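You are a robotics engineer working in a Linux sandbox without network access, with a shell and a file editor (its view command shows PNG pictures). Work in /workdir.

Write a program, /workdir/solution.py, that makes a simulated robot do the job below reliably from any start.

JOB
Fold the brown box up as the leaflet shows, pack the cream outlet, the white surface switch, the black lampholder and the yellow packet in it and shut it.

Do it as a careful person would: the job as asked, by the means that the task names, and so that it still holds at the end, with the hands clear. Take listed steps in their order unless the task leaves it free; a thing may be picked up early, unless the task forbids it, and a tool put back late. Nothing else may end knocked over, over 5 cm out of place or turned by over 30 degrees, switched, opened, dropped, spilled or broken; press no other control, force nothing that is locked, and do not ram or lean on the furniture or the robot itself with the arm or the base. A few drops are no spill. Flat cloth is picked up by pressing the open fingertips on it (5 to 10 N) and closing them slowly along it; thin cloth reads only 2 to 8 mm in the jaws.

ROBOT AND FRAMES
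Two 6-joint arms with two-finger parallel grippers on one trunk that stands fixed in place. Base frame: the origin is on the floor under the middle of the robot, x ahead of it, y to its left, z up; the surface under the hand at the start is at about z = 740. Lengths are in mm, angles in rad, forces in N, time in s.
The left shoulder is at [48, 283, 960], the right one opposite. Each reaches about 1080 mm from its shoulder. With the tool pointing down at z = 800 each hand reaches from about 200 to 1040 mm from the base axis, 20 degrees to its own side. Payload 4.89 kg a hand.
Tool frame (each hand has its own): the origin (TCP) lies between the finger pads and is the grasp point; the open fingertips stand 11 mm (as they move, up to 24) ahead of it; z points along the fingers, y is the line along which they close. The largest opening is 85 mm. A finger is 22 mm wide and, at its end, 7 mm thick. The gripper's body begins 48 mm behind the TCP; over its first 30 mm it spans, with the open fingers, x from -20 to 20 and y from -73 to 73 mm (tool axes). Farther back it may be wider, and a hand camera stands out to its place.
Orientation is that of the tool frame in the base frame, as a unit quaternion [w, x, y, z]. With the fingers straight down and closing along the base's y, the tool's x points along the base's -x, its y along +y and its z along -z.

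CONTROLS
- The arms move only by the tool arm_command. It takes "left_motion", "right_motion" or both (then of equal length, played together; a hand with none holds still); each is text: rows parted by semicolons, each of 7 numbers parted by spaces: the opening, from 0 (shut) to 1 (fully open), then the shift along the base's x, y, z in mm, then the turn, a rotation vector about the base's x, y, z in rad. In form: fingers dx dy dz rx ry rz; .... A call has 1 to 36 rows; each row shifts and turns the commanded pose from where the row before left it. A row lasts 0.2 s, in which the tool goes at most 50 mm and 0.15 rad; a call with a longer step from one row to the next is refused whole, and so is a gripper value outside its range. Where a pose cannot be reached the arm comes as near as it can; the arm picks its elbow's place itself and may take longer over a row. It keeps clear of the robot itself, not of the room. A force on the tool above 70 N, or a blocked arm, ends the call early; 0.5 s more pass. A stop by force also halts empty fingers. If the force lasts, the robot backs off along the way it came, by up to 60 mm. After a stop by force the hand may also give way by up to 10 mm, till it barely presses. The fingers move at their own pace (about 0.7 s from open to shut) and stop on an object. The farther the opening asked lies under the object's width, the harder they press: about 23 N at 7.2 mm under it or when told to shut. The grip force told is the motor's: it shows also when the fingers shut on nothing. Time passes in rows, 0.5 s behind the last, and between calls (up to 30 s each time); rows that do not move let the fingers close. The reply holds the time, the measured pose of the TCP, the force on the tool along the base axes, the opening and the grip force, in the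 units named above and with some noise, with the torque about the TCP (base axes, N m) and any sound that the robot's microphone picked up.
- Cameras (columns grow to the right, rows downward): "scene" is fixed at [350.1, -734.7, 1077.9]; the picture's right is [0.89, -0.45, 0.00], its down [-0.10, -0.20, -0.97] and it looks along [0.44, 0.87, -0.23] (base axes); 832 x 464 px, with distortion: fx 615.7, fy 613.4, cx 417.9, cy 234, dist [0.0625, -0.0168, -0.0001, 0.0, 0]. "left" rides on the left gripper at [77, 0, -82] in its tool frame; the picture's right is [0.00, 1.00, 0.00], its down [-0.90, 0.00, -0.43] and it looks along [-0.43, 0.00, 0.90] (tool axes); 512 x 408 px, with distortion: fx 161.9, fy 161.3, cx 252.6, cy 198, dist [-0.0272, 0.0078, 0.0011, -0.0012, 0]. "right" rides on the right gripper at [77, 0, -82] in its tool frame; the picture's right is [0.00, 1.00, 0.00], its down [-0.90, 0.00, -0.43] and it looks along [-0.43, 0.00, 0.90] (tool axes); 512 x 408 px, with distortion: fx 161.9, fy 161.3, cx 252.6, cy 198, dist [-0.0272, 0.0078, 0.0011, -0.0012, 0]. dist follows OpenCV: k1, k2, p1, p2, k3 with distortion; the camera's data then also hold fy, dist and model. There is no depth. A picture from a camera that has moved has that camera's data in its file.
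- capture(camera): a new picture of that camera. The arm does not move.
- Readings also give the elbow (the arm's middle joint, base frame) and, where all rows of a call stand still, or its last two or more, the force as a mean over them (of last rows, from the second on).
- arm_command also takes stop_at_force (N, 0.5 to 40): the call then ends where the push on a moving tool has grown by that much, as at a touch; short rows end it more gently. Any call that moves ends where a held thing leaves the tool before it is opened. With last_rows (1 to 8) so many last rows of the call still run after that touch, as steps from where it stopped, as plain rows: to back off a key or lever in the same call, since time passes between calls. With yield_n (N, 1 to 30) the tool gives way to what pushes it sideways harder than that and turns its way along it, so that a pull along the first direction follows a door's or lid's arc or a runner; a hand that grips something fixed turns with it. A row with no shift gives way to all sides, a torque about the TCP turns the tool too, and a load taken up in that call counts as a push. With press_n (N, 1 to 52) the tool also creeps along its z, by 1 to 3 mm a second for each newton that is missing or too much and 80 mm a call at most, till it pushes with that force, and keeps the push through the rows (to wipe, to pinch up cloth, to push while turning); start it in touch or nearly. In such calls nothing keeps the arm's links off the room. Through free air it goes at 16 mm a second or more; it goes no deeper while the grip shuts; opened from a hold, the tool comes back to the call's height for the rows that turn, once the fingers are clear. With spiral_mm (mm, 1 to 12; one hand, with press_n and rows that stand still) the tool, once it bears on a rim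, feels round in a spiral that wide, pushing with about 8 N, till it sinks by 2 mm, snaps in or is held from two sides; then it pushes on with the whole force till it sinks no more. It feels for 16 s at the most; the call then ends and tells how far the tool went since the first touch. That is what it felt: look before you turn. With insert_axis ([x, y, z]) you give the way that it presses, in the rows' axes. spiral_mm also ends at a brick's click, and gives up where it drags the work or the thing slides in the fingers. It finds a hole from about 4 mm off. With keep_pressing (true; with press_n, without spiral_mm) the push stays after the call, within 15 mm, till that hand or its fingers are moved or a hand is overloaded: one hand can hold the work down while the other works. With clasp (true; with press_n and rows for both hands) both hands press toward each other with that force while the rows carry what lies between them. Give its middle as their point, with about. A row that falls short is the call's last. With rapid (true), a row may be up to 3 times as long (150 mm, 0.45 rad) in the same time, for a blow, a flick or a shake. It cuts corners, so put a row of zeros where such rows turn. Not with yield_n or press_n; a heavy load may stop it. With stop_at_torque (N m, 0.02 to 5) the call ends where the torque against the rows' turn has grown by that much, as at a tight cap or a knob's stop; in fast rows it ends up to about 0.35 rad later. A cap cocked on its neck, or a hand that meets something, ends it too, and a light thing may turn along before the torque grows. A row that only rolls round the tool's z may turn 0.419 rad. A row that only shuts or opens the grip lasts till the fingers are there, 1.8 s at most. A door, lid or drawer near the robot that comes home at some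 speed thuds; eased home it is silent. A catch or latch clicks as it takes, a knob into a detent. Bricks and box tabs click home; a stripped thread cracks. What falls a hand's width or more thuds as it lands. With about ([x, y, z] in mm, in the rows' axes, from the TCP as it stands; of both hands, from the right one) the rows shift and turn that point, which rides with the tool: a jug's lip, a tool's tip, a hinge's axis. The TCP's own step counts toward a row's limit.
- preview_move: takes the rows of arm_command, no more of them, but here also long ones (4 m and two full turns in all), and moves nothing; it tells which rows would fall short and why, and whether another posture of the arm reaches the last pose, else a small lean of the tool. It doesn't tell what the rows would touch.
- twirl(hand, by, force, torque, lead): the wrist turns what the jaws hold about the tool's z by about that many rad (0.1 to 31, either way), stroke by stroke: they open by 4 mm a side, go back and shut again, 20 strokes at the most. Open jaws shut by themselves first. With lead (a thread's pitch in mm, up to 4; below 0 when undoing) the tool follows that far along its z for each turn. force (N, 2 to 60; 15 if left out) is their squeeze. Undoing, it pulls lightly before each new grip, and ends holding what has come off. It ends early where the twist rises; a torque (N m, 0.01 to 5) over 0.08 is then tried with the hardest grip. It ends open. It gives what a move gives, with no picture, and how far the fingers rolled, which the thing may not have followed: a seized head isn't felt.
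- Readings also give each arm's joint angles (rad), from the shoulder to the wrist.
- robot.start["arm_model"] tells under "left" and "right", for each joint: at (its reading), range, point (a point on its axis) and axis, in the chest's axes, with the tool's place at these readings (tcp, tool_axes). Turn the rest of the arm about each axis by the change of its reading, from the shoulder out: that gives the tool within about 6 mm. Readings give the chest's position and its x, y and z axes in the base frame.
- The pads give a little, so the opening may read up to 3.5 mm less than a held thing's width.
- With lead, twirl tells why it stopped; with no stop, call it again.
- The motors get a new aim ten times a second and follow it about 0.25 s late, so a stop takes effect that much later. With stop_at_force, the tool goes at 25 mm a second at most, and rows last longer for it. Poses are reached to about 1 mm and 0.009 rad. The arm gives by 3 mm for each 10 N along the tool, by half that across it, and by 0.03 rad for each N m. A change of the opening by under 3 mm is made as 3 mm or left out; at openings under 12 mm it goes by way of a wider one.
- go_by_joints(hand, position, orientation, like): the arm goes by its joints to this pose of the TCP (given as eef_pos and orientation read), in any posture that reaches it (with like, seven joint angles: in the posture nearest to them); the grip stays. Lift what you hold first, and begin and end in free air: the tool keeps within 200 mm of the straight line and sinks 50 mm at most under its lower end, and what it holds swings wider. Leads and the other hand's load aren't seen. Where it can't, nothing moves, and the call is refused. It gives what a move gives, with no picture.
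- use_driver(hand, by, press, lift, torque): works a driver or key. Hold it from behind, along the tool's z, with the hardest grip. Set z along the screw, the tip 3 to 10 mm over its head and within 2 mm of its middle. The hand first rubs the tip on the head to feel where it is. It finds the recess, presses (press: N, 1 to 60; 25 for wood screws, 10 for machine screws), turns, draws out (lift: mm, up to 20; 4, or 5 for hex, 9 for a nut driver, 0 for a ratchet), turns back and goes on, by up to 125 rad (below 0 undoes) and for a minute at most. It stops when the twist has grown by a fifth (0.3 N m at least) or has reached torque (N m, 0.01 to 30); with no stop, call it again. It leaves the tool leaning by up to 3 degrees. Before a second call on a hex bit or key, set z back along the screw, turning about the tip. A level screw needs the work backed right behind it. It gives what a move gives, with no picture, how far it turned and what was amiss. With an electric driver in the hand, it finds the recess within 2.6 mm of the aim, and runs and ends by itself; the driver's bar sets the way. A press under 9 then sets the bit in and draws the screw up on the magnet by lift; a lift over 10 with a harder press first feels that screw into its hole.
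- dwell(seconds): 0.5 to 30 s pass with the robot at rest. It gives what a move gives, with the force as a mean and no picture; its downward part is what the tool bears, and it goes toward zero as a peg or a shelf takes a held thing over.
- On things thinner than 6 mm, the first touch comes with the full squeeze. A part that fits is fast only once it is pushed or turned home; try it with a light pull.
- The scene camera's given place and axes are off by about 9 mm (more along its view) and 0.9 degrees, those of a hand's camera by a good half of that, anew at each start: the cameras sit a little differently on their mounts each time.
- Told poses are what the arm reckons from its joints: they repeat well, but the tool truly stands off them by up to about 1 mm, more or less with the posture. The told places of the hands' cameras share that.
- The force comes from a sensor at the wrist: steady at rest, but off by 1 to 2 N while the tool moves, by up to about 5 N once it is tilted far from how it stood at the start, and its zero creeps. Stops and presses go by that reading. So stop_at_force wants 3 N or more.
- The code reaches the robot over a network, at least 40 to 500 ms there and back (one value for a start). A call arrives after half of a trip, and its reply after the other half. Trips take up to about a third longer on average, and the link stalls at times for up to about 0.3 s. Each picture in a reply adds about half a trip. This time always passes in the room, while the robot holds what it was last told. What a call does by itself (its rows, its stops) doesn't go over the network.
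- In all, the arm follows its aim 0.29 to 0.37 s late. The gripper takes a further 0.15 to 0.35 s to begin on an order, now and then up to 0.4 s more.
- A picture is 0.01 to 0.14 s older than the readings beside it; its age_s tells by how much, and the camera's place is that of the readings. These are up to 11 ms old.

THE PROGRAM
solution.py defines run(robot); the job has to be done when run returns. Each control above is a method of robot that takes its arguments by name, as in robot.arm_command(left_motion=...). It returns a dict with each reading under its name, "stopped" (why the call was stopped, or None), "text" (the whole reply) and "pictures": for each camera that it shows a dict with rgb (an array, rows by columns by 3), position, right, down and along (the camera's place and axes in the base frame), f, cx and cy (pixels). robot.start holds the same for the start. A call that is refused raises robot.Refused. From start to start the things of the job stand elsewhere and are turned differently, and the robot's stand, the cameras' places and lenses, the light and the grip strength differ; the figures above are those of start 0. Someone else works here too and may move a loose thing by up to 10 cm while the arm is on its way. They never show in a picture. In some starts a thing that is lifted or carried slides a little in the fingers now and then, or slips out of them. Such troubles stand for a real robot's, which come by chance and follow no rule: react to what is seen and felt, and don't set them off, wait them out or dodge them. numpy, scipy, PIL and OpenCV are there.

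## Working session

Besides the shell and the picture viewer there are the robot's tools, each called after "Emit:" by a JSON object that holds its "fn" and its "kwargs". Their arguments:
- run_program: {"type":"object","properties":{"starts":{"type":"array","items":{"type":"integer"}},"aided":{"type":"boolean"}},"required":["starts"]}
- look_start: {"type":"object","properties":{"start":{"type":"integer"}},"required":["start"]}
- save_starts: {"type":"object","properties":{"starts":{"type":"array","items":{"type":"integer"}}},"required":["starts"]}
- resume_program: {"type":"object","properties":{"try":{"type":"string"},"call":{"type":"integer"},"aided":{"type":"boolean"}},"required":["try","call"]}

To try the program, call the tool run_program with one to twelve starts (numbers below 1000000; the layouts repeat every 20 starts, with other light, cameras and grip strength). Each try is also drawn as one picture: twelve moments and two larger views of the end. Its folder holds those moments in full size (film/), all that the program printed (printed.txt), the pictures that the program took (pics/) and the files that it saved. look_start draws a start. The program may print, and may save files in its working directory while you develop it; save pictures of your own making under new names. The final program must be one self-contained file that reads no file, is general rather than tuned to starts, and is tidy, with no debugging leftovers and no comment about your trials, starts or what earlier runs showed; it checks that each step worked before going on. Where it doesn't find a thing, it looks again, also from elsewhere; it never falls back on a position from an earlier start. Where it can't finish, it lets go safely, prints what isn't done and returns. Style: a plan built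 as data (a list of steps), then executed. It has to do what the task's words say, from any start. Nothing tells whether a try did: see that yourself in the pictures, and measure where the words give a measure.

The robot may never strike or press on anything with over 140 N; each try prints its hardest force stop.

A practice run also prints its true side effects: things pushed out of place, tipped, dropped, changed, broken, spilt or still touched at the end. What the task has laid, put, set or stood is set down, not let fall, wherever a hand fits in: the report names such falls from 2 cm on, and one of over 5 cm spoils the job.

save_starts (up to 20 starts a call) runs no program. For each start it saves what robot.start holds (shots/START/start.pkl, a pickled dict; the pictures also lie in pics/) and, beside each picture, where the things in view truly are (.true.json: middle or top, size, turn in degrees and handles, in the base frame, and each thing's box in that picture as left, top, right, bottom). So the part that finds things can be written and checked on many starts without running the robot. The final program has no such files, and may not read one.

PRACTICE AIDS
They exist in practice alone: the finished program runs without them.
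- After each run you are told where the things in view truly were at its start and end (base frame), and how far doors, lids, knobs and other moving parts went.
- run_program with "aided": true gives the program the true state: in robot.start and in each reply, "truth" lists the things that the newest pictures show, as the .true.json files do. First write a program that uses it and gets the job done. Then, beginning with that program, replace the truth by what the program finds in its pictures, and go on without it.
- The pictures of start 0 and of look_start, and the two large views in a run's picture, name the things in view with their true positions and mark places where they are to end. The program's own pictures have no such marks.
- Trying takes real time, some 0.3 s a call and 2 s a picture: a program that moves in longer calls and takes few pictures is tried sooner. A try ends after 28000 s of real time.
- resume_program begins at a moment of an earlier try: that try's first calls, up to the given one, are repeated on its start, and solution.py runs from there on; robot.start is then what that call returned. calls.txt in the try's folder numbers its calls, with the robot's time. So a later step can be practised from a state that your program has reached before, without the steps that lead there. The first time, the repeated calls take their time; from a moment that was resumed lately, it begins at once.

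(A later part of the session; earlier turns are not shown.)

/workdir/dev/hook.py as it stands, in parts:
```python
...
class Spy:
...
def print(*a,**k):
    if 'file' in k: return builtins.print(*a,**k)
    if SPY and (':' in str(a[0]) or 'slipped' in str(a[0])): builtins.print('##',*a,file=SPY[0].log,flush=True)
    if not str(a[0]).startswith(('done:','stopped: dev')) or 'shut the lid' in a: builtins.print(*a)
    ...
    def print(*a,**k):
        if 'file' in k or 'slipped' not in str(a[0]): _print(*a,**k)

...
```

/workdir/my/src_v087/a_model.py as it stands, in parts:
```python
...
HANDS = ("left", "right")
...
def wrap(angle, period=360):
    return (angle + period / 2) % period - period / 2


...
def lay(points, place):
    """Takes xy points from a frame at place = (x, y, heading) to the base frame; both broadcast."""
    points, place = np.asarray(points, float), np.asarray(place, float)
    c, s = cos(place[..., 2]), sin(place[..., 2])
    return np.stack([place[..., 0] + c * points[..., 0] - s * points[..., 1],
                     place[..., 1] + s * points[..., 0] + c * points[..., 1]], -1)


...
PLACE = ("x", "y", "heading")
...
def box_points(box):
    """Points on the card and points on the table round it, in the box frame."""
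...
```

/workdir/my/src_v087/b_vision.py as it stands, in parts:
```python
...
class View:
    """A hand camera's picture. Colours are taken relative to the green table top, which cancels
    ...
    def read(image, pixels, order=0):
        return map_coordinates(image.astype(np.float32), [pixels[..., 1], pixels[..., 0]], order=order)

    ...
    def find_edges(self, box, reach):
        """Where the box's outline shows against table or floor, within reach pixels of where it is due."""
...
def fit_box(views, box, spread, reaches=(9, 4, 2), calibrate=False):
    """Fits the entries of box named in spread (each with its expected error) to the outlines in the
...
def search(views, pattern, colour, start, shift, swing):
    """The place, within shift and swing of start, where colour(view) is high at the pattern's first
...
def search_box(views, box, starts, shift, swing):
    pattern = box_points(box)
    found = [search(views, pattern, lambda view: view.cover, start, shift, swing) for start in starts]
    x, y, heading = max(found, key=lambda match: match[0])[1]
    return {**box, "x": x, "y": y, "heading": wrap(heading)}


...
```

Emit:
{"fn": "run_program", "kwargs": {"starts": [441,444,446,447,449,452,454,457], "aided": true}}

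```text
start 441: the program ran to its end; ended at 163 s after 78 calls; force stops 0; side effects: none; picture: runs/087_start441/film.png
truly, at the start (base frame, mm): brown box middle [487.0, 47.0, 741.0], turned -92.0 degrees; cream outlet middle [578.0, -187.0, 765.0], turned -99.0 degrees; brown box inside top [488.0, 47.0, 743.0], turned -92.0 degrees; white surface switch middle [563.0, -278.0, 763.0], turned -99.0 degrees; black lampholder middle [474.0, -170.0, 766.0], turned -99.0 degrees; yellow packet middle [459.0, -260.0, 761.0], turned -99.0 degrees; card box leaflet middle [820.0, -313.0, 873.0], turned -92.0 degrees; white face plate middle [590.0, -645.0, 757.0], turned -90.0 degrees; small black board middle [521.0, -223.0, 745.0], turned -99.0 degrees; black module frame middle [710.0, -645.0, 761.0], turned -90.0 degrees; brown box left back ear middle [596.0, 159.0, 741.0], turned to 0.0 degrees (shut 90.0, open 0.0); brown box back wall middle [593.0, 43.0, 741.0], turned to -0.0 degrees (shut 90.0, open 0.0); brown box left side middle [490.0, 163.0, 741.0], turned to 0.0 degrees (shut 90.0, open 0.0); brown box left lid wing middle [700.0, 146.0, 741.0], turned to 0.0 degrees (shut 90.0, open 0.0); brown box lid middle [694.0, 40.0, 741.0], turned to -0.0 degrees (shut 90.0, open 0.0); brown box left front ear middle [383.0, 166.0, 741.0], turned to -0.0 degrees (shut 90.0, open 0.0)
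truly, at the end (base frame, mm): brown box middle [487.0, 47.0, 741.0], turned -92.0 degrees; cream outlet middle [578.0, -187.0, 765.0], turned -99.0 degrees; brown box inside top [488.0, 47.0, 743.0], turned -92.0 degrees; white surface switch middle [563.0, -278.0, 763.0], turned -99.0 degrees; black lampholder middle [474.0, -170.0, 766.0], turned -99.0 degrees; yellow packet middle [459.0, -260.0, 761.0], turned -99.0 degrees; small black board middle [521.0, -223.0, 745.0], turned -99.0 degrees; brown box right side middle [483.0, -69.0, 741.0], turned to 0.0 degrees (shut 90.0, open 0.0); brown box left side middle [490.0, 163.0, 741.0], turned to 0.0 degrees (shut 90.0, open 0.0); brown box left front ear middle [383.0, 166.0, 741.0], turned to -0.0 degrees (shut 90.0, open 0.0); brown box right front ear middle [376.0, -66.0, 741.0], turned to -0.0 degrees (shut 90.0, open 0.0); brown box right back ear middle [589.0, -72.0, 741.0], turned to 0.0 degrees (shut 90.0, open 0.0); brown box left back ear middle [596.0, 159.0, 741.0], turned to 0.0 degrees (shut 90.0, open 0.0); card box leaflet middle [820.0, -313.0, 873.0], turned -92.0 degrees; blue work t-shirt middle [823.0, 374.0, 790.0], its own corners (two of the hem, then the upper outer ends) [[922.0, 331.0, 746.0], [890.0, 349.0, 745.0], [921.0, 414.0, 774.0], [920.0, 399.0, 748.0]], the middle of its top edge [765.0, 396.0, 822.0], 12% lying open; brown box right lid wing middle [694.0, -66.0, 741.0], turned to 0.0 degrees (shut 90.0, open 0.0)
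truly, parts that move: brown box left back ear turns from 90 (shut) to 0 (open) degrees: 0 at the start, 0 to 0 on the way, 0 at the end; brown box back wall turns from 90 (shut) to 0 (open) degrees: -0 at the start, -0 to -0 on the way, -0 at the end; brown box left side turns from 90 (shut) to 0 (open) degrees: 0 at the start, 0 to 0 on the way, 0 at the end; brown box left lid wing turns from 90 (shut) to 0 (open) degrees: 0 at the start, 0 to 0 on the way, 0 at the end; brown box lid turns from 90 (shut) to 0 (open) degrees: -0 at the start, -0 to -0 on the way, -0 at the end; brown box left front ear turns from 90 (shut) to 0 (open) degrees: -0 at the start, -0 to -0 on the way, -0 at the end; brown box front wall turns from 90 (shut) to 0 (open) degrees: -0 at the start, -0 to -0 on the way, -0 at the end; brown box right back ear turns from 90 (shut) to 0 (open) degrees: 0 at the start, 0 to 0 on the way, 0 at the end
stopped: the blank is not to be seen
not done: raise the right side, raise the left side, turn in the left ears, turn in the right ears, raise the front wall, roll in the inner wall, raise the back wall, lay the lid down, fold the flap, fold the left wing, fold the right wing, stand the lid up, pack the cream outlet, pack the white surface switch, pack the black lampholder, pack the yellow packet, shut the lid

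start 444: the program ran to its end; ended at 1413 s after 660 calls; force stops 0; side effects: none; picture: runs/087_start444/film.png
truly, at the start (base frame, mm): brown box middle [495.0, 105.0, 741.0], turned -93.0 degrees; cream outlet middle [559.0, -235.0, 765.0], turned -136.0 degrees; brown box inside top [497.0, 105.0, 743.0], turned -93.0 degrees; white surface switch middle [493.0, -299.0, 763.0], turned -136.0 degrees; black lampholder middle [486.0, -160.0, 766.0], turned -136.0 degrees; yellow packet middle [420.0, -224.0, 761.0], turned -136.0 degrees; white face plate middle [590.0, -595.0, 757.0], turned -90.0 degrees; small black board middle [492.0, -231.0, 745.0], turned -136.0 degrees; brown box back wall middle [602.0, 99.0, 741.0], turned to -0.0 degrees (shut 90.0, open 0.0); black module frame middle [710.0, -595.0, 761.0], turned -90.0 degrees; brown box right back ear middle [594.0, -17.0, 741.0], turned to 0.0 degrees (shut 90.0, open 0.0); brown box right side middle [488.0, -11.0, 741.0], turned to 0.0 degrees (shut 90.0, open 0.0); card box leaflet middle [819.0, -262.0, 873.0], turned -85.0 degrees; brown box left back ear middle [608.0, 215.0, 741.0], turned to 0.0 degrees (shut 90.0, open 0.0); brown box left side middle [502.0, 221.0, 741.0], turned to 0.0 degrees (shut 90.0, open 0.0); brown box lid middle [702.0, 93.0, 741.0], turned to -0.0 degrees (shut 90.0, open 0.0)
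truly, at the end (base frame, mm): brown box middle [440.0, 35.0, 741.0], turned -70.0 degrees; brown box left lid wing middle [413.0, 118.0, 772.0], turned to 89.5 degrees (shut 90.0, open 0.0); brown box right lid wing middle [471.0, -45.0, 772.0], turned to 91.9 degrees (shut 90.0, open 0.0); brown box left side middle [409.0, 122.0, 766.0], turned to 89.2 degrees (shut 90.0, open 0.0); brown box right side middle [471.0, -51.0, 766.0], turned to 89.2 degrees (shut 90.0, open 0.0); brown box wall top middle [366.0, 9.0, 791.0], turned to 89.0 degrees (shut 90.0, open 0.0); brown box lid middle [445.0, 37.0, 791.0], turned to 90.5 degrees (shut 90.0, open 0.0); small black board middle [492.0, -231.0, 745.0], turned -136.0 degrees; brown box lid flap middle [373.0, 11.0, 771.0], turned to 89.4 degrees (shut 90.0, open 0.0); brown box front wall middle [363.0, 8.0, 766.0], turned to 89.4 degrees (shut 90.0, open 0.0); brown box back wall middle [517.0, 63.0, 766.0], turned to 89.3 degrees (shut 90.0, open 0.0); card box leaflet middle [819.0, -262.0, 873.0], turned -85.0 degrees
truly, parts that move: brown box back wall turns from 90 (shut) to 0 (open) degrees: -0 at the start, -0 to 90.5 on the way, 89.3 at the end; brown box right back ear turns from 90 (shut) to 0 (open) degrees: 0 at the start, 0 to 158.6 on the way, 89.5 at the end; brown box right side turns from 90 (shut) to 0 (open) degrees: 0 at the start, 0 to 132.6 on the way, 89.2 at the end; brown box left back ear turns from 90 (shut) to 0 (open) degrees: 0 at the start, -1.2 to 156.4 on the way, 89.5 at the end; brown box left side turns from 90 (shut) to 0 (open) degrees: 0 at the start, 0 to 134.9 on the way, 89.2 at the end; brown box lid turns from 90 (shut) to 0 (open) degrees: -0 at the start, -0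 to 90.5 on the way, 90.5 at the end; brown box front wall turns from 90 (shut) to 0 (open) degrees: -0 at the start, -0 to 91.9 on the way, 89.4 at the end; brown box right lid wing turns from 90 (shut) to 0 (open) degrees: 0 at the start, 0 to 153.9 on the way, 91.9 at the end
survey [493.7 105.4  -3.4] err [-1.6  0.1 -0.4] edge 279 board [ 492.  -230.    43.2]
done: shut the lid

start 446: the program ran to its end; ended at 1438 s after 687 calls; force stops 0; side effects: none; picture: runs/087_start446/film.png
truly, at the start (base frame, mm): brown box middle [572.0, 191.0, 741.0], turned -83.0 degrees; cream outlet middle [442.0, -70.0, 765.0], turned 24.0 degrees; brown box inside top [574.0, 191.0, 743.0], turned -83.0 degrees; white surface switch middle [526.0, -33.0, 763.0], turned 24.0 degrees; black lampholder middle [484.0, -166.0, 766.0], turned 24.0 degrees; yellow packet middle [568.0, -129.0, 761.0], turned 24.0 degrees; brown box left back ear middle [664.0, 318.0, 741.0], turned to 0.0 degrees (shut 90.0, open 0.0); brown box left lid wing middle [769.0, 321.0, 741.0], turned to 0.0 degrees (shut 90.0, open 0.0); small black board middle [503.0, -98.0, 745.0], turned 24.0 degrees; brown box left side middle [559.0, 306.0, 741.0], turned to 0.0 degrees (shut 90.0, open 0.0); brown box back wall middle [678.0, 203.0, 741.0], turned to -0.0 degrees (shut 90.0, open 0.0); brown box lid middle [778.0, 215.0, 741.0], turned to -0.0 degrees (shut 90.0, open 0.0); card box leaflet middle [789.0, -197.0, 873.0], turned -85.0 degrees; blue work t-shirt middle [873.0, 524.0, 790.0], its own corners (two of the hem, then the upper outer ends) [[972.0, 481.0, 746.0], [940.0, 499.0, 745.0], [971.0, 564.0, 774.0], [970.0, 549.0, 748.0]], the middle of its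 top edge [815.0, 546.0, 822.0], 12% lying open; brown box lid flap middle [874.0, 226.0, 741.0], turned to -0.0 degrees (shut 90.0, open 0.0); grey wash crate middle [870.0, 530.0, 785.0], turned -90.0 degrees
truly, at the end (base frame, mm): brown box middle [466.0, 181.0, 741.0], turned -81.0 degrees; brown box left lid wing middle [455.0, 267.0, 771.0], turned to 90.8 degrees (shut 90.0, open 0.0); brown box right lid wing middle [482.0, 96.0, 772.0], turned to 92.6 degrees (shut 90.0, open 0.0); brown box right side middle [481.0, 90.0, 766.0], turned to 89.2 degrees (shut 90.0, open 0.0); brown box left side middle [452.0, 272.0, 766.0], turned to 89.2 degrees (shut 90.0, open 0.0); brown box wall top middle [389.0, 169.0, 791.0], turned to 88.6 degrees (shut 90.0, open 0.0); brown box lid middle [471.0, 182.0, 790.0], turned to 90.6 degrees (shut 90.0, open 0.0); brown box lid flap middle [396.0, 170.0, 770.0], turned to 89.4 degrees (shut 90.0, open 0.0); small black board middle [503.0, -98.0, 745.0], turned 24.0 degrees; brown box front wall middle [385.0, 168.0, 766.0], turned to 89.4 degrees (shut 90.0, open 0.0); brown box back wall middle [547.0, 194.0, 766.0], turned to 89.5 degrees (shut 90.0, open 0.0); card box leaflet middle [789.0, -197.0, 873.0], turned -85.0 degrees
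truly, parts that move: brown box left back ear turns from 90 (shut) to 0 (open) degrees: 0 at the start, 0 to 158.1 on the way, 89.6 at the end; brown box left lid wing turns from 90 (shut) to 0 (open) degrees: 0 at the start, 0 to 156.6 on the way, 90.8 at the end; brown box left side turns from 90 (shut) to 0 (open) degrees: 0 at the start, 0 to 133.6 on the way, 89.2 at the end; brown box back wall turns from 90 (shut) to 0 (open) degrees: -0 at the start, -0 to 90.5 on the way, 89.5 at the end; brown box lid turns from 90 (shut) to 0 (open) degrees: -0 at the start, -0 to 90.6 on the way, 90.6 at the end; brown box lid flap turns from 90 (shut) to 0 (open) degrees: -0 at the start, -0 to 114 on the way, 89.4 at the end; brown box right lid wing turns from 90 (shut) to 0 (open) degrees: 0 at the start, 0 to 155.1 on the way, 92.6 at the end; brown box right back ear turns from 90 (shut) to 0 (open) degrees: 0 at the start, 0 to 157.5 on the way, 89.6 at the end
survey [571.7 191.1   6.7] err [-0.7  0.1 -0.3] edge 327 board [507.  -96.   22.8]
done: shut the lid

start 447: the program ran to its end; ended at 1586 s after 721 calls; force stops 0; side effects: none; picture: runs/087_start447/film.png
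truly, at the start (base frame, mm): brown box middle [503.0, 207.0, 741.0], turned -81.0 degrees; cream outlet middle [558.0, -167.0, 765.0], turned -159.0 degrees; brown box inside top [505.0, 207.0, 743.0], turned -81.0 degrees; white surface switch middle [472.0, -200.0, 763.0], turned -159.0 degrees; black lampholder middle [521.0, -69.0, 766.0], turned -159.0 degrees; yellow packet middle [435.0, -102.0, 761.0], turned -159.0 degrees; brown box left lid wing middle [694.0, 344.0, 741.0], turned to 0.0 degrees (shut 90.0, open 0.0); brown box lid middle [708.0, 239.0, 741.0], turned to -0.0 degrees (shut 90.0, open 0.0); brown box back wall middle [608.0, 223.0, 741.0], turned to -0.0 degrees (shut 90.0, open 0.0); brown box left back ear middle [589.0, 338.0, 741.0], turned to 0.0 degrees (shut 90.0, open 0.0); brown box lid flap middle [803.0, 254.0, 741.0], turned to -0.0 degrees (shut 90.0, open 0.0); brown box right lid wing middle [727.0, 135.0, 741.0], turned to 0.0 degrees (shut 90.0, open 0.0); brown box left side middle [485.0, 321.0, 741.0], turned to 0.0 degrees (shut 90.0, open 0.0); brown box right back ear middle [626.0, 109.0, 741.0], turned to 0.0 degrees (shut 90.0, open 0.0); small black board middle [499.0, -137.0, 745.0], turned -159.0 degrees; brown box right side middle [521.0, 92.0, 741.0], turned to 0.0 degrees (shut 90.0, open 0.0)
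truly, at the end (base frame, mm): brown box middle [472.0, 150.0, 741.0], turned -74.0 degrees; brown box left lid wing middle [451.0, 235.0, 772.0], turned to 90.6 degrees (shut 90.0, open 0.0); brown box right lid wing middle [498.0, 68.0, 772.0], turned to 92.0 degrees (shut 90.0, open 0.0); brown box right side middle [497.0, 62.0, 766.0], turned to 89.2 degrees (shut 90.0, open 0.0); brown box left side middle [448.0, 239.0, 766.0], turned to 89.2 degrees (shut 90.0, open 0.0); brown box left front ear middle [380.0, 190.0, 766.0], turned to 89.6 degrees (shut 90.0, open 0.0); brown box wall top middle [397.0, 129.0, 791.0], turned to 89.1 degrees (shut 90.0, open 0.0); brown box lid middle [478.0, 152.0, 791.0], turned to 90.6 degrees (shut 90.0, open 0.0); brown box lid flap middle [404.0, 131.0, 771.0], turned to 89.4 degrees (shut 90.0, open 0.0); small black board middle [499.0, -137.0, 745.0], turned -159.0 degrees; brown box front wall middle [394.0, 128.0, 766.0], turned to 89.4 degrees (shut 90.0, open 0.0); brown box back wall middle [551.0, 172.0, 766.0], turned to 89.3 degrees (shut 90.0, open 0.0); card box leaflet middle [824.0, -172.0, 873.0], turned -100.0 degrees
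truly, parts that move: brown box left lid wing turns from 90 (shut) to 0 (open) degrees: 0 at the start, 0 to 156.1 on the way, 90.6 at the end; brown box lid turns from 90 (shut) to 0 (open) degrees: -0 at the start, -0 to 90.6 on the way, 90.6 at the end; brown box back wall turns from 90 (shut) to 0 (open) degrees: -0 at the start, -0 to 90.5 on the way, 89.3 at the end; brown box left back ear turns from 90 (shut) to 0 (open) degrees: 0 at the start, 0 to 158.6 on the way, 89.5 at the end; brown box lid flap turns from 90 (shut) to 0 (open) degrees: -0 at the start, -0 to 109.3 on the way, 89.4 at the end; brown box right lid wing turns from 90 (shut) to 0 (open) degrees: 0 at the start, 0 to 154 on the way, 92 at the end; brown box left side turns from 90 (shut) to 0 (open) degrees: 0 at the start, 0 to 134.1 on the way, 89.2 at the end; brown box right back ear turns from 90 (shut) to 0 (open) degrees: 0 at the start, 0 to 157.8 on the way, 89.5 at the end
survey [502.2 206.3   9. ] err [-0.8 -0.4  0. ] edge 327 board [ 500.  -136.    21.2]
done: shut the lid

start 449: the program ran to its end; ended at 1429 s after 691 calls; force stops 0; side effects: none; picture: runs/087_start449/film.png
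truly, at the start (base frame, mm): brown box middle [683.0, 150.0, 741.0], turned -120.0 degrees; cream outlet middle [712.0, -235.0, 765.0], turned 168.0 degrees; brown box inside top [685.0, 150.0, 743.0], turned -120.0 degrees; white surface switch middle [622.0, -216.0, 763.0], turned 168.0 degrees; black lampholder middle [734.0, -133.0, 766.0], turned 168.0 degrees; yellow packet middle [644.0, -113.0, 761.0], turned 168.0 degrees; small black board middle [678.0, -177.0, 745.0], turned 168.0 degrees; brown box left side middle [741.0, 251.0, 741.0], turned to 0.0 degrees (shut 90.0, open 0.0); brown box left front ear middle [648.0, 305.0, 741.0], turned to -0.0 degrees (shut 90.0, open 0.0); card box leaflet middle [974.0, -299.0, 873.0], turned -98.0 degrees; brown box front wall middle [591.0, 203.0, 741.0], turned to -0.0 degrees (shut 90.0, open 0.0); brown box wall top middle [567.0, 217.0, 741.0], turned to -0.0 degrees (shut 90.0, open 0.0); brown box inner wall middle [543.0, 231.0, 741.0], turned to -0.0 degrees (shut 90.0, open 0.0); brown box left back ear middle [833.0, 198.0, 741.0], turned to 0.0 degrees (shut 90.0, open 0.0); brown box back wall middle [776.0, 97.0, 741.0], turned to -0.0 degrees (shut 90.0, open 0.0); brown box right lid wing middle [813.0, -46.0, 741.0], turned to 0.0 degrees (shut 90.0, open 0.0)
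truly, at the end (base frame, mm): brown box middle [539.0, 93.0, 741.0], turned -82.0 degrees; brown box left lid wing middle [530.0, 180.0, 772.0], turned to 89.2 degrees (shut 90.0, open 0.0); brown box right lid wing middle [554.0, 8.0, 772.0], turned to 91.3 degrees (shut 90.0, open 0.0); brown box left side middle [527.0, 184.0, 766.0], turned to 89.2 degrees (shut 90.0, open 0.0); brown box right side middle [552.0, 2.0, 766.0], turned to 89.2 degrees (shut 90.0, open 0.0); brown box wall top middle [462.0, 82.0, 791.0], turned to 89.3 degrees (shut 90.0, open 0.0); brown box lid middle [545.0, 94.0, 790.0], turned to 91.2 degrees (shut 90.0, open 0.0); brown box lid flap middle [469.0, 83.0, 770.0], turned to 88.7 degrees (shut 90.0, open 0.0); brown box front wall middle [458.0, 82.0, 766.0], turned to 89.4 degrees (shut 90.0, open 0.0); brown box back wall middle [621.0, 104.0, 766.0], turned to 88.9 degrees (shut 90.0, open 0.0); small black board middle [678.0, -177.0, 745.0], turned 168.0 degrees
truly, parts that move: brown box left side turns from 90 (shut) to 0 (open) degrees: 0 at the start, 0 to 134.7 on the way, 89.2 at the end; brown box left front ear turns from 90 (shut) to 0 (open) degrees: -0 at the start, -0.9 to 156.2 on the way, 89.6 at the end; brown box front wall turns from 90 (shut) to 0 (open) degrees: -0 at the start, -0 to 92 on the way, 89.4 at the end; brown box wall top turns from 90 (shut) to 0 (open) degrees: -0 at the start, -0 to 96.6 on the way, 89.3 at the end; brown box inner wall turns from 90 (shut) to 0 (open) degrees: -0 at the start, -0 to 101.9 on the way, 89.9 at the end; brown box left back ear turns from 90 (shut) to 0 (open) degrees: 0 at the start, -0.9 to 157.2 on the way, 89.5 at the end; brown box back wall turns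 from 90 (shut) to 0 (open) degrees: -0 at the start, -0 to 90.5 on the way, 88.9 at the end; brown box right lid wing turns from 90 (shut) to 0 (open) degrees: 0 at the start, 0 to 152.9 on the way, 91.3 at the end
survey [683.2 149.  -29.9] err [ 0.2 -1.   0.1] edge 427 board [ 677.  -179.   -12.4]
done: shut the lid

start 452: the program ran to its end; ended at 1408 s after 685 calls; force stops 0; side effects: none; picture: runs/087_start452/film.png
truly, at the start (base frame, mm): brown box middle [548.0, 36.0, 741.0], turned -91.0 degrees; cream outlet middle [510.0, -324.0, 765.0], turned 80.0 degrees; brown box inside top [550.0, 36.0, 743.0], turned -91.0 degrees; white surface switch middle [526.0, -234.0, 763.0], turned 80.0 degrees; black lampholder middle [613.0, -343.0, 766.0], turned 80.0 degrees; yellow packet middle [629.0, -252.0, 761.0], turned 80.0 degrees; brown box left back ear middle [657.0, 149.0, 741.0], turned to 0.0 degrees (shut 90.0, open 0.0); small black board middle [567.0, -289.0, 745.0], turned 80.0 degrees; brown box left lid wing middle [761.0, 137.0, 741.0], turned to 0.0 degrees (shut 90.0, open 0.0); brown box back wall middle [654.0, 33.0, 741.0], turned to -0.0 degrees (shut 90.0, open 0.0); brown box left side middle [551.0, 152.0, 741.0], turned to 0.0 degrees (shut 90.0, open 0.0); brown box lid middle [755.0, 31.0, 741.0], turned to -0.0 degrees (shut 90.0, open 0.0); brown box lid flap middle [852.0, 28.0, 741.0], turned to -0.0 degrees (shut 90.0, open 0.0); brown box right back ear middle [651.0, -83.0, 741.0], turned to 0.0 degrees (shut 90.0, open 0.0); brown box right lid wing middle [756.0, -75.0, 741.0], turned to 0.0 degrees (shut 90.0, open 0.0); brown box left front ear middle [444.0, 155.0, 741.0], turned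 to -0.0 degrees (shut 90.0, open 0.0)
truly, at the end (base frame, mm): brown box middle [502.0, 33.0, 741.0], turned -82.0 degrees; brown box left lid wing middle [493.0, 119.0, 771.0], turned to 89.8 degrees (shut 90.0, open 0.0); brown box right lid wing middle [518.0, -52.0, 771.0], turned to 92.2 degrees (shut 90.0, open 0.0); brown box left side middle [489.0, 124.0, 766.0], turned to 89.2 degrees (shut 90.0, open 0.0); brown box right side middle [516.0, -58.0, 766.0], turned to 89.2 degrees (shut 90.0, open 0.0); brown box wall top middle [425.0, 21.0, 791.0], turned to 89.1 degrees (shut 90.0, open 0.0); brown box lid middle [508.0, 34.0, 790.0], turned to 91.5 degrees (shut 90.0, open 0.0); brown box lid flap middle [432.0, 23.0, 770.0], turned to 88.3 degrees (shut 90.0, open 0.0); brown box front wall middle [421.0, 21.0, 766.0], turned to 89.4 degrees (shut 90.0, open 0.0); brown box back wall middle [584.0, 45.0, 766.0], turned to 88.6 degrees (shut 90.0, open 0.0); small black board middle [567.0, -289.0, 745.0], turned 80.0 degrees
truly, parts that move: brown box left back ear turns from 90 (shut) to 0 (open) degrees: 0 at the start, 0 to 156.6 on the way, 89.5 at the end; brown box left lid wing turns from 90 (shut) to 0 (open) degrees: 0 at the start, 0 to 154.9 on the way, 89.8 at the end; brown box back wall turns from 90 (shut) to 0 (open) degrees: -0 at the start, -0 to 90.5 on the way, 88.6 at the end; brown box left side turns from 90 (shut) to 0 (open) degrees: 0 at the start, 0 to 134 on the way, 89.2 at the end; brown box lid turns from 90 (shut) to 0 (open) degrees: -0 at the start, -0 to 91.5 on the way, 91.5 at the end; brown box lid flap turns from 90 (shut) to 0 (open) degrees: -0 at the start, -0 to 111.7 on the way, 88.3 at the end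; brown box right back ear turns from 90 (shut) to 0 (open) degrees: 0 at the start, 0 to 158.2 on the way, 89.5 at the end; brown box right lid wing turns from 90 (shut) to 0 (open) degrees: 0 at the start, 0 to 154.3 on the way, 92.2 at the end
survey [547.8  36.   -1.4] err [-0.2  0.3 -0.4] edge 375 board [ 569. -286.   80.]
done: shut the lid

start 454: the program ran to its end; ended at 1631 s after 684 calls; force stops 0; side effects: none; picture: runs/087_start454/film.png
truly, at the start (base frame, mm): brown box middle [462.0, 131.0, 741.0], turned -102.0 degrees; cream outlet middle [492.0, -157.0, 765.0], turned -17.0 degrees; brown box inside top [464.0, 131.0, 743.0], turned -102.0 degrees; white surface switch middle [581.0, -183.0, 763.0], turned -17.0 degrees; black lampholder middle [463.0, -257.0, 766.0], turned -17.0 degrees; yellow packet middle [551.0, -284.0, 761.0], turned -17.0 degrees; brown box back wall middle [566.0, 109.0, 741.0], turned to -0.0 degrees (shut 90.0, open 0.0); brown box left back ear middle [590.0, 222.0, 741.0], turned to 0.0 degrees (shut 90.0, open 0.0); brown box left side middle [486.0, 245.0, 741.0], turned to 0.0 degrees (shut 90.0, open 0.0); brown box lid middle [665.0, 88.0, 741.0], turned to -0.0 degrees (shut 90.0, open 0.0); brown box left lid wing middle [690.0, 190.0, 741.0], turned to 0.0 degrees (shut 90.0, open 0.0); brown box right back ear middle [541.0, -4.0, 741.0], turned to 0.0 degrees (shut 90.0, open 0.0); small black board middle [521.0, -217.0, 745.0], turned -17.0 degrees; brown box right side middle [438.0, 17.0, 741.0], turned to 0.0 degrees (shut 90.0, open 0.0); brown box front wall middle [358.0, 153.0, 741.0], turned to -0.0 degrees (shut 90.0, open 0.0); brown box left front ear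 middle [381.0, 267.0, 741.0], turned to -0.0 degrees (shut 90.0, open 0.0)
truly, at the end (base frame, mm): brown box middle [437.0, 41.0, 741.0], turned -70.0 degrees; brown box right lid wing middle [468.0, -39.0, 772.0], turned to 92.3 degrees (shut 90.0, open 0.0); brown box left lid wing middle [409.0, 124.0, 772.0], turned to 89.8 degrees (shut 90.0, open 0.0); brown box right side middle [468.0, -45.0, 766.0], turned to 89.2 degrees (shut 90.0, open 0.0); brown box left side middle [405.0, 127.0, 766.0], turned to 89.2 degrees (shut 90.0, open 0.0); brown box wall top middle [363.0, 14.0, 791.0], turned to 89.1 degrees (shut 90.0, open 0.0); brown box lid middle [442.0, 43.0, 791.0], turned to 90.5 degrees (shut 90.0, open 0.0); brown box lid flap middle [370.0, 17.0, 771.0], turned to 89.5 degrees (shut 90.0, open 0.0); small black board middle [521.0, -218.0, 745.0], turned -17.0 degrees; brown box front wall middle [360.0, 13.0, 766.0], turned to 89.4 degrees (shut 90.0, open 0.0); brown box back wall middle [514.0, 69.0, 766.0], turned to 89.4 degrees (shut 90.0, open 0.0); card box leaflet middle [822.0, -241.0, 873.0], turned -86.0 degrees
truly, parts that move: brown box back wall turns from 90 (shut) to 0 (open) degrees: -0 at the start, -0 to 90.5 on the way, 89.4 at the end; brown box left back ear turns from 90 (shut) to 0 (open) degrees: 0 at the start, 0 to 157.7 on the way, 89.5 at the end; brown box left side turns from 90 (shut) to 0 (open) degrees: 0 at the start, 0 to 134 on the way, 89.2 at the end; brown box lid turns from 90 (shut) to 0 (open) degrees: -0 at the start, -0 to 90.5 on the way, 90.5 at the end; brown box left lid wing turns from 90 (shut) to 0 (open) degrees: 0 at the start, 0 to 154.9 on the way, 89.8 at the end; brown box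 right back ear turns from 90 (shut) to 0 (open) degrees: 0 at the start, 0 to 157.2 on the way, 89.5 at the end; brown box right side turns from 90 (shut) to 0 (open) degrees: 0 at the start, 0 to 133 on the way, 89.2 at the end; brown box front wall turns from 90 (shut) to 0 (open) degrees: -0 at the start, -0 to 92.1 on the way, 89.4 at the end
survey [461.4 131.3 -12.1] err [-0.6 -0.  -0.1] edge 275 board [ 524.  -216.   -17.2]
the black lampholder has slipped out of the jaws
done: shut the lid

start 457: the program ran to its end; ended at 1455 s after 668 calls; force stops 0; side effects: none; picture: runs/087_start457/film.png
truly, at the start (base frame, mm): brown box middle [594.0, 176.0, 741.0], turned -77.0 degrees; cream outlet middle [575.0, -59.0, 765.0], turned -51.0 degrees; brown box inside top [595.0, 176.0, 743.0], turned -77.0 degrees; white surface switch middle [634.0, -130.0, 763.0], turned -51.0 degrees; black lampholder middle [494.0, -126.0, 766.0], turned -51.0 degrees; yellow packet middle [553.0, -197.0, 761.0], turned -51.0 degrees; white face plate middle [690.0, -495.0, 757.0], turned -90.0 degrees; brown box front wall middle [490.0, 152.0, 741.0], turned to -0.0 degrees (shut 90.0, open 0.0); brown box wall top middle [463.0, 146.0, 741.0], turned to -0.0 degrees (shut 90.0, open 0.0); brown box inner wall middle [436.0, 140.0, 741.0], turned to -0.0 degrees (shut 90.0, open 0.0); brown box left front ear middle [463.0, 265.0, 741.0], turned to -0.0 degrees (shut 90.0, open 0.0); brown box left side middle [568.0, 289.0, 741.0], turned to 0.0 degrees (shut 90.0, open 0.0); card box leaflet middle [883.0, -168.0, 873.0], turned -98.0 degrees; black module frame middle [810.0, -495.0, 761.0], turned -90.0 degrees; brown box right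 front ear middle [515.0, 39.0, 741.0], turned to -0.0 degrees (shut 90.0, open 0.0); brown box right side middle [619.0, 63.0, 741.0], turned to 0.0 degrees (shut 90.0, open 0.0)
truly, at the end (base frame, mm): brown box middle [499.0, 175.0, 741.0], turned -80.0 degrees; brown box right lid wing middle [516.0, 90.0, 772.0], turned to 92.7 degrees (shut 90.0, open 0.0); brown box left lid wing middle [486.0, 261.0, 772.0], turned to 90.3 degrees (shut 90.0, open 0.0); brown box right side middle [515.0, 84.0, 766.0], turned to 89.2 degrees (shut 90.0, open 0.0); brown box left side middle [483.0, 265.0, 766.0], turned to 89.2 degrees (shut 90.0, open 0.0); brown box left front ear middle [411.0, 223.0, 766.0], turned to 89.6 degrees (shut 90.0, open 0.0); brown box wall top middle [422.0, 161.0, 791.0], turned to 84.3 degrees (shut 90.0, open 0.0); brown box lid middle [504.0, 176.0, 790.0], turned to 90.6 degrees (shut 90.0, open 0.0); brown box lid flap middle [429.0, 162.0, 770.0], turned to 89.4 degrees (shut 90.0, open 0.0); brown box inner wall middle [426.0, 162.0, 767.0], turned to 94.8 degrees (shut 90.0, open 0.0); brown box front wall middle [419.0, 160.0, 766.0], turned to 89.4 degrees (shut 90.0, open 0.0); small black board middle [565.0, -126.0, 745.0], turned -51.0 degrees; brown box back wall middle [580.0, 189.0, 766.0], turned to 89.4 degrees (shut 90.0, open 0.0)
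truly, parts that move: brown box front wall turns from 90 (shut) to 0 (open) degrees: -0 at the start, -0 to 91.5 on the way, 89.4 at the end; brown box wall top turns from 90 (shut) to 0 (open) degrees: -0 at the start, -0.5 to 97.8 on the way, 84.3 at the end; brown box inner wall turns from 90 (shut) to 0 (open) degrees: -0 at the start, -0.9 to 108.7 on the way, 94.8 at the end; brown box left front ear turns from 90 (shut) to 0 (open) degrees: -0 at the start, -0 to 155 on the way, 89.6 at the end; brown box left side turns from 90 (shut) to 0 (open) degrees: 0 at the start, 0 to 134 on the way, 89.2 at the end; brown box right front ear turns from 90 (shut) to 0 (open) degrees: -0 at the start, -0 to 155.9 on the way, 89.6 at the end; brown box right side turns from 90 (shut) to 0 (open) degrees: 0 at the start, 0 to 134 on the way, 89.2 at the end; brown box back wall turns from 90 (shut) to 0 (open) degrees: -0 at the start, -0 to 90.5 on the way, 89.4 at the end
survey [593.1 175.9  12.8] err [-0.6 -0.1 -0.2] edge 375 board [ 567.  -126.   -50.8]
the white surface switch has slipped out of the jaws
the white surface switch has slipped out of the jaws
done: shut the lid
```

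```bash
cd /workdir; ls runs/087_start441/pics | head -30 | tr '\n' ' '; ls runs/087_start441/pics | wc -l; head -c 600 runs/087_start441/pics/$(ls runs/087_start441/pics | grep json | head -1); echo; head -30 runs/087_start441/trace.txt | cut -c1-120
```

```text
000_left.json 000_left.png 000_right.json 000_right.png 000_scene.json 000_scene.png 003_left.json 003_left.png 004_right.json 004_right.png 007_left.json 007_left.png 008_right.json 008_right.png 012_left.json 012_left.png 014_left.json 014_left.png 017_left.json 017_left.png 019_left.json 019_left.png 023_right.json 023_right.png 026_right.json 026_right.png 029_right.json 029_right.png 031_right.json 031_right.png 78
{"position": [473.7, 107.1, 1154.4], "right": [0.0001, 1.0, 0.0002], "down": [0.9017, -0.0002, 0.4324], "along": [0.4324, 0.0002, -0.9017], "f": 161.9, "cx": 252.6, "cy": 198.0, "fy": 161.3, "dist": [-0.0272, 0.0078, 0.0011, -0.0012, 0], "model": "radial", "age_s": 0.031}
1 2s  l(551,107,334.0 r0 l-0,0 w85) f[0,-1,0] r(604,-425,334.2 r0 l0,0 w85) f[0,-1,0]  
2 4s  l(720,230,333.7 r0 l0,0 w85) f[0,-1,1] r(720,-170,333.7 r0 l0,0 w85) f[0,0,-1]  
5 6s  l(470,230,334.7 r0 l-0,0 w85) f[0,0,0] r(470,-170,333.8 r0 l-0,-0 w85) f[0,0,-1]  
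8 10s  r(469,-310,334.7 r-0 l-0,-0 w85) f[0,0,0]  
9 12s  l(606,41,239.7 r0 l-0,0 w85) f[0,0,0]  
11 15s  l(586,20,160.3 r-90 l0,-0 w85) f[0,0,0]  
13 22s  l(586,60,160.1 r90 l0,0 w85) f[0,0,0]  
15 25s  l(605,41,101.0 r0 l0,-0 w85) f[0,0,0]  
17 29s  l(471,391,333.6 r-0 l0,0 w85) f[0,-1,0]  
18 31s  r(606,41,240.4 r0 l0,0 w85) f[0,0,0]  
20 35s  r(587,21,160.1 r-90 l0,-0 w85) f[0,0,0]  
22 41s  r(587,59,159.6 r90 l0,0 w85) f[0,-1,0]  
24 44s  r(606,41,100.1 r0 l-0,-0 w85) f[0,0,0]  
26 48s  r(469,-310,334.2 r-0 l-0,0 w85) f[0,0,0]  
27 55s  l(720,330,333.8 r-0 l0,0 w85) f[-1,0,0] r(720,-70,333.9 r0 l0,0 w85) f[0,-1,0]  
30 57s  l(470,330,333.5 r-0 l-0,-0 w85) f[1,0,0] r(471,-70,334.1 r-0 l0,-0 w85) f[0,-1,0]  
33 61s  r(470,-300,334.0 r0 l-0,-0 w85) f[0,-1,0]  
34 63s  l(600,50,240.0 r0 l0,0 w85) f[0,0,0]  
36 67s  l(580,31,159.5 r-90 l-0,0 w85) f[1,1,0]  
38 73s  l(580,72,159.4 r90 l-0,0 w85) f[0,0,0]  
40 77s  l(600,50,99.6 r0 l-0,-0 w85) f[1,0,0]  
42 80s  l(471,401,334.2 r0 l-0,0 w85) f[0,0,-1]  
43 83s  r(600,51,239.4 r0 l0,-0 w85) f[0,-1,0]  
45 86s  r(580,30,160.5 r-90 l0,0 w85) f[0,-1,0]  
47 92s  r(579,69,160.2 r90 l-0,0 w85) f[0,-1,0]  
49 96s  r(601,51,100.3 r0 l0,-0 w85) f[0,0,0]  
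51 99s  r(470,-299,333.4 r-0 l-0,-0 w85) f[0,0,0]  
52 110s  l(720,130,334.0 r0 l0,0 w85) f[0,1,0] r(720,-271,334.0 r0 l-0,0 w85) f[-1,-1,0]  
55 113s  l(470,130,334.1 r0 l-0,0 w85) f[1,0,0] r(471,-269,334.5 r-0 l0,0 w85) f[0,-1,0]  
58 116s  r(469,-300,333.8 r-0 l0,0 w85) f[0,0,0]  
```

```bash
cd /workdir && cat > dev/sur.py <<'E'
import sys,pickle,glob,json
exec(''.join(open(f).read() for f in sorted(glob.glob('/workdir/src/*.py'))))
np.set_printoptions(precision=2,suppress=True,linewidth=200)
def load(d,n=12,skip=0):
    M={h:np.zeros(7) for h in HANDS}; V=[]
    for f in [f for f in sorted(glob.glob(d+'/pics/*.png')) if '/000_' not in f and 'scene' not in f][skip:skip+n]:
        p=json.load(open(f[:-3]+'json')); p['rgb']=cv2.imread(f)[...,::-1].copy(); h=f.split('_')[-1][:-4]; V.append(View(h,p,M[h]))
    return V,M
def classes(v):
    im=np.zeros((*v.size,3),np.uint8); im[v.bare]=(90,60,160); im[v.table]=(0,140,0); im[v.card]=(220,150,60); im[v.dark]=(60,60,60); return im
if __name__=='__main__':
    V,M=load(sys.argv[1])
    box=search_box(V[:4:2],{},[(600,200,h) for h in (0,90,180,270)],240,45); print(box)
    box,err,count=fit_box(V,box,{"x":20,"y":20,"heading":5},(14,9,4,2,2),True); print(box,count,M)
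    print([sum(len(r) for r in v.find_edges(box,2).values()) for v in V])
    S=[V[i] for i in (2,4,8)]
    cv2.imwrite('my/s.png',np.vstack([np.hstack([v.picture['rgb'] for v in S]),np.hstack([classes(v) for v in S])])[...,::-1])
E
python dev/sur.py runs/087_start441
```

```text
{'x': np.float64(626.0), 'y': np.float64(38.0), 'heading': np.float64(176.39999999999998)}
{'x': np.float64(623.1257205946183), 'y': np.float64(38.10996181427526), 'heading': np.float64(175.04984330267538)} 820 {'left': array([-2.6 , -2.89, -2.17, -0.21,  0.32,  0.17, -0.73]), 'right': array([-2.67, -1.56,  4.77, -0.32,  0.38, -0.17,  0.25])}
[131, 128, 158, 150, 148, 134, 139, 101, 140, 125, 132, 88]
```

View /workdir/my/s.png

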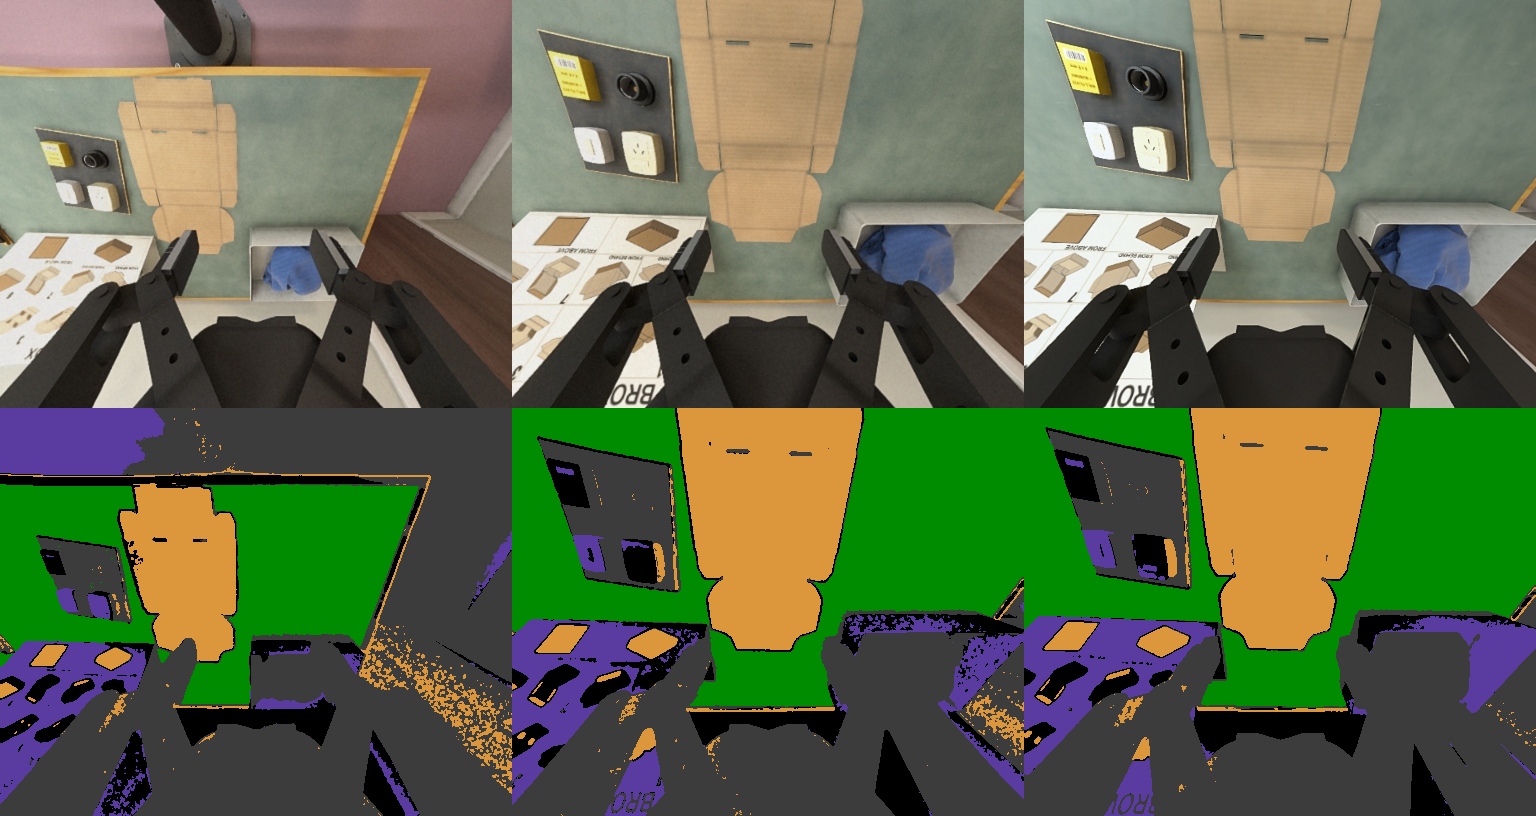

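```bash
cd /workdir && cat > dev/sur2.py <<'E'
exec(open('/workdir/dev/sur.py').read().split("if __name__")[0])
from multiprocessing import Pool
def one(d):
    V,M=load(d)
    if len(V)<12: return
    pat=box_points({}); F=sorted([search(V[:4:2],pat,lambda v:v.cover,(600,200,h),240,45) for h in (0,90,180,270)],key=lambda m:-m[0])
    r=F[0][1]; o=[]
    for p in (r,(*lay((138,0),r),wrap(r[2]+180))):
        for m in M.values(): m[:]=0
        b,_,c=fit_box(V,dict(zip(PLACE,p)),{"x":20,"y":20,"heading":5},(14,9,4,2,2),True); o.append(c)
    return f"{d[-3:]} {F[0][0]:.2f}/{F[1][0]:.2f} {o[0]}/{o[1]}"
D=sorted(sum([glob.glob(f'runs/{t}_*') for t in ('065','066','067','069','078','079','087')],[]))
print(' | '.join(r for r in Pool(2).map(one,D) if r))
E
time python dev/sur2.py
```

```text
Still running in the background as job /tmp/bash_jobs.1000/9a446dbe0533 (pid 10670).
```

```bash
cat /tmp/bash_jobs.1000/9a446dbe0533/stdout; tail -4 /tmp/bash_jobs.1000/9a446dbe0533/stderr
```

```text
202 1.76/1.60 3021/896 | 203 1.86/1.61 3099/911 | 204 1.39/1.35 3199/964 | 205 1.47/1.44 3105/990 | 207 1.43/1.40 3055/934 | 208 1.69/1.59 3223/1022 | 209 1.73/1.72 3183/977 | 212 1.51/1.38 3063/854 | 207 1.43/1.40 3051/950 | 210 1.65/1.57 2982/850 | 213 1.85/1.63 3172/866 | 214 1.46/1.37 3048/942 | 215 1.48/1.43 2983/928 | 217 1.74/1.57 3234/947 | 218 1.53/1.46 3163/980 | 219 1.66/1.47 2676/762 | 303 1.81/1.61 3167/1034 | 304 1.54/1.32 3218/925 | 307 1.52/1.41 2965/940 | 309 1.75/1.75 3170/1008 | 312 1.50/1.35 3078/845 | 314 1.40/1.35 3008/833 | 315 1.63/1.54 2981/910 | 319 1.75/1.53 2781/862 | 322 1.80/1.59 3047/877 | 325 1.39/1.39 3108/980 | 328 1.77/1.59 3345/1041 | 330 1.78/1.60 2978/904 | 333 1.77/1.62 3124/876 | 336 1.61/1.48 3105/994 | 337 1.71/1.58 3275/958 | 338 1.53/1.43 3133/909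 | 328 1.77/1.58 3338/1044 | 402 1.58/1.54 3002/846 | 405 1.57/1.45 3046/956 | 410 1.77/1.61 2920/865 | 413 1.86/1.65 3127/815 | 416 1.56/1.48 3075/972 | 417 1.79/1.55 3267/940 | 418 1.51/1.42 3026/834 | 328 1.78/1.59 3343/1060 | 420 1.65/1.59 3201/1009 | 423 1.73/1.59 3166/924 | 430 1.64/1.56 2906/855 | 431 1.84/1.83 3099/961 | 435 1.69/1.57 2986/902 | 436 1.51/1.48 3159/990 | 439 1.61/1.52 2797/852 | 441 1.34/1.34 820/2862 | 444 1.43/1.36 3156/951 | 446 1.71/1.56 3191/1006 | 447 1.48/1.39 3095/938 | 449 1.78/1.78 3186/987 | 452 1.53/1.37 2616/824 | 454 1.42/1.34 3029/940 | 457 1.75/1.54 3144/889

real	12m56.392s
user	20m10.376s
sys	0m16.077s
```

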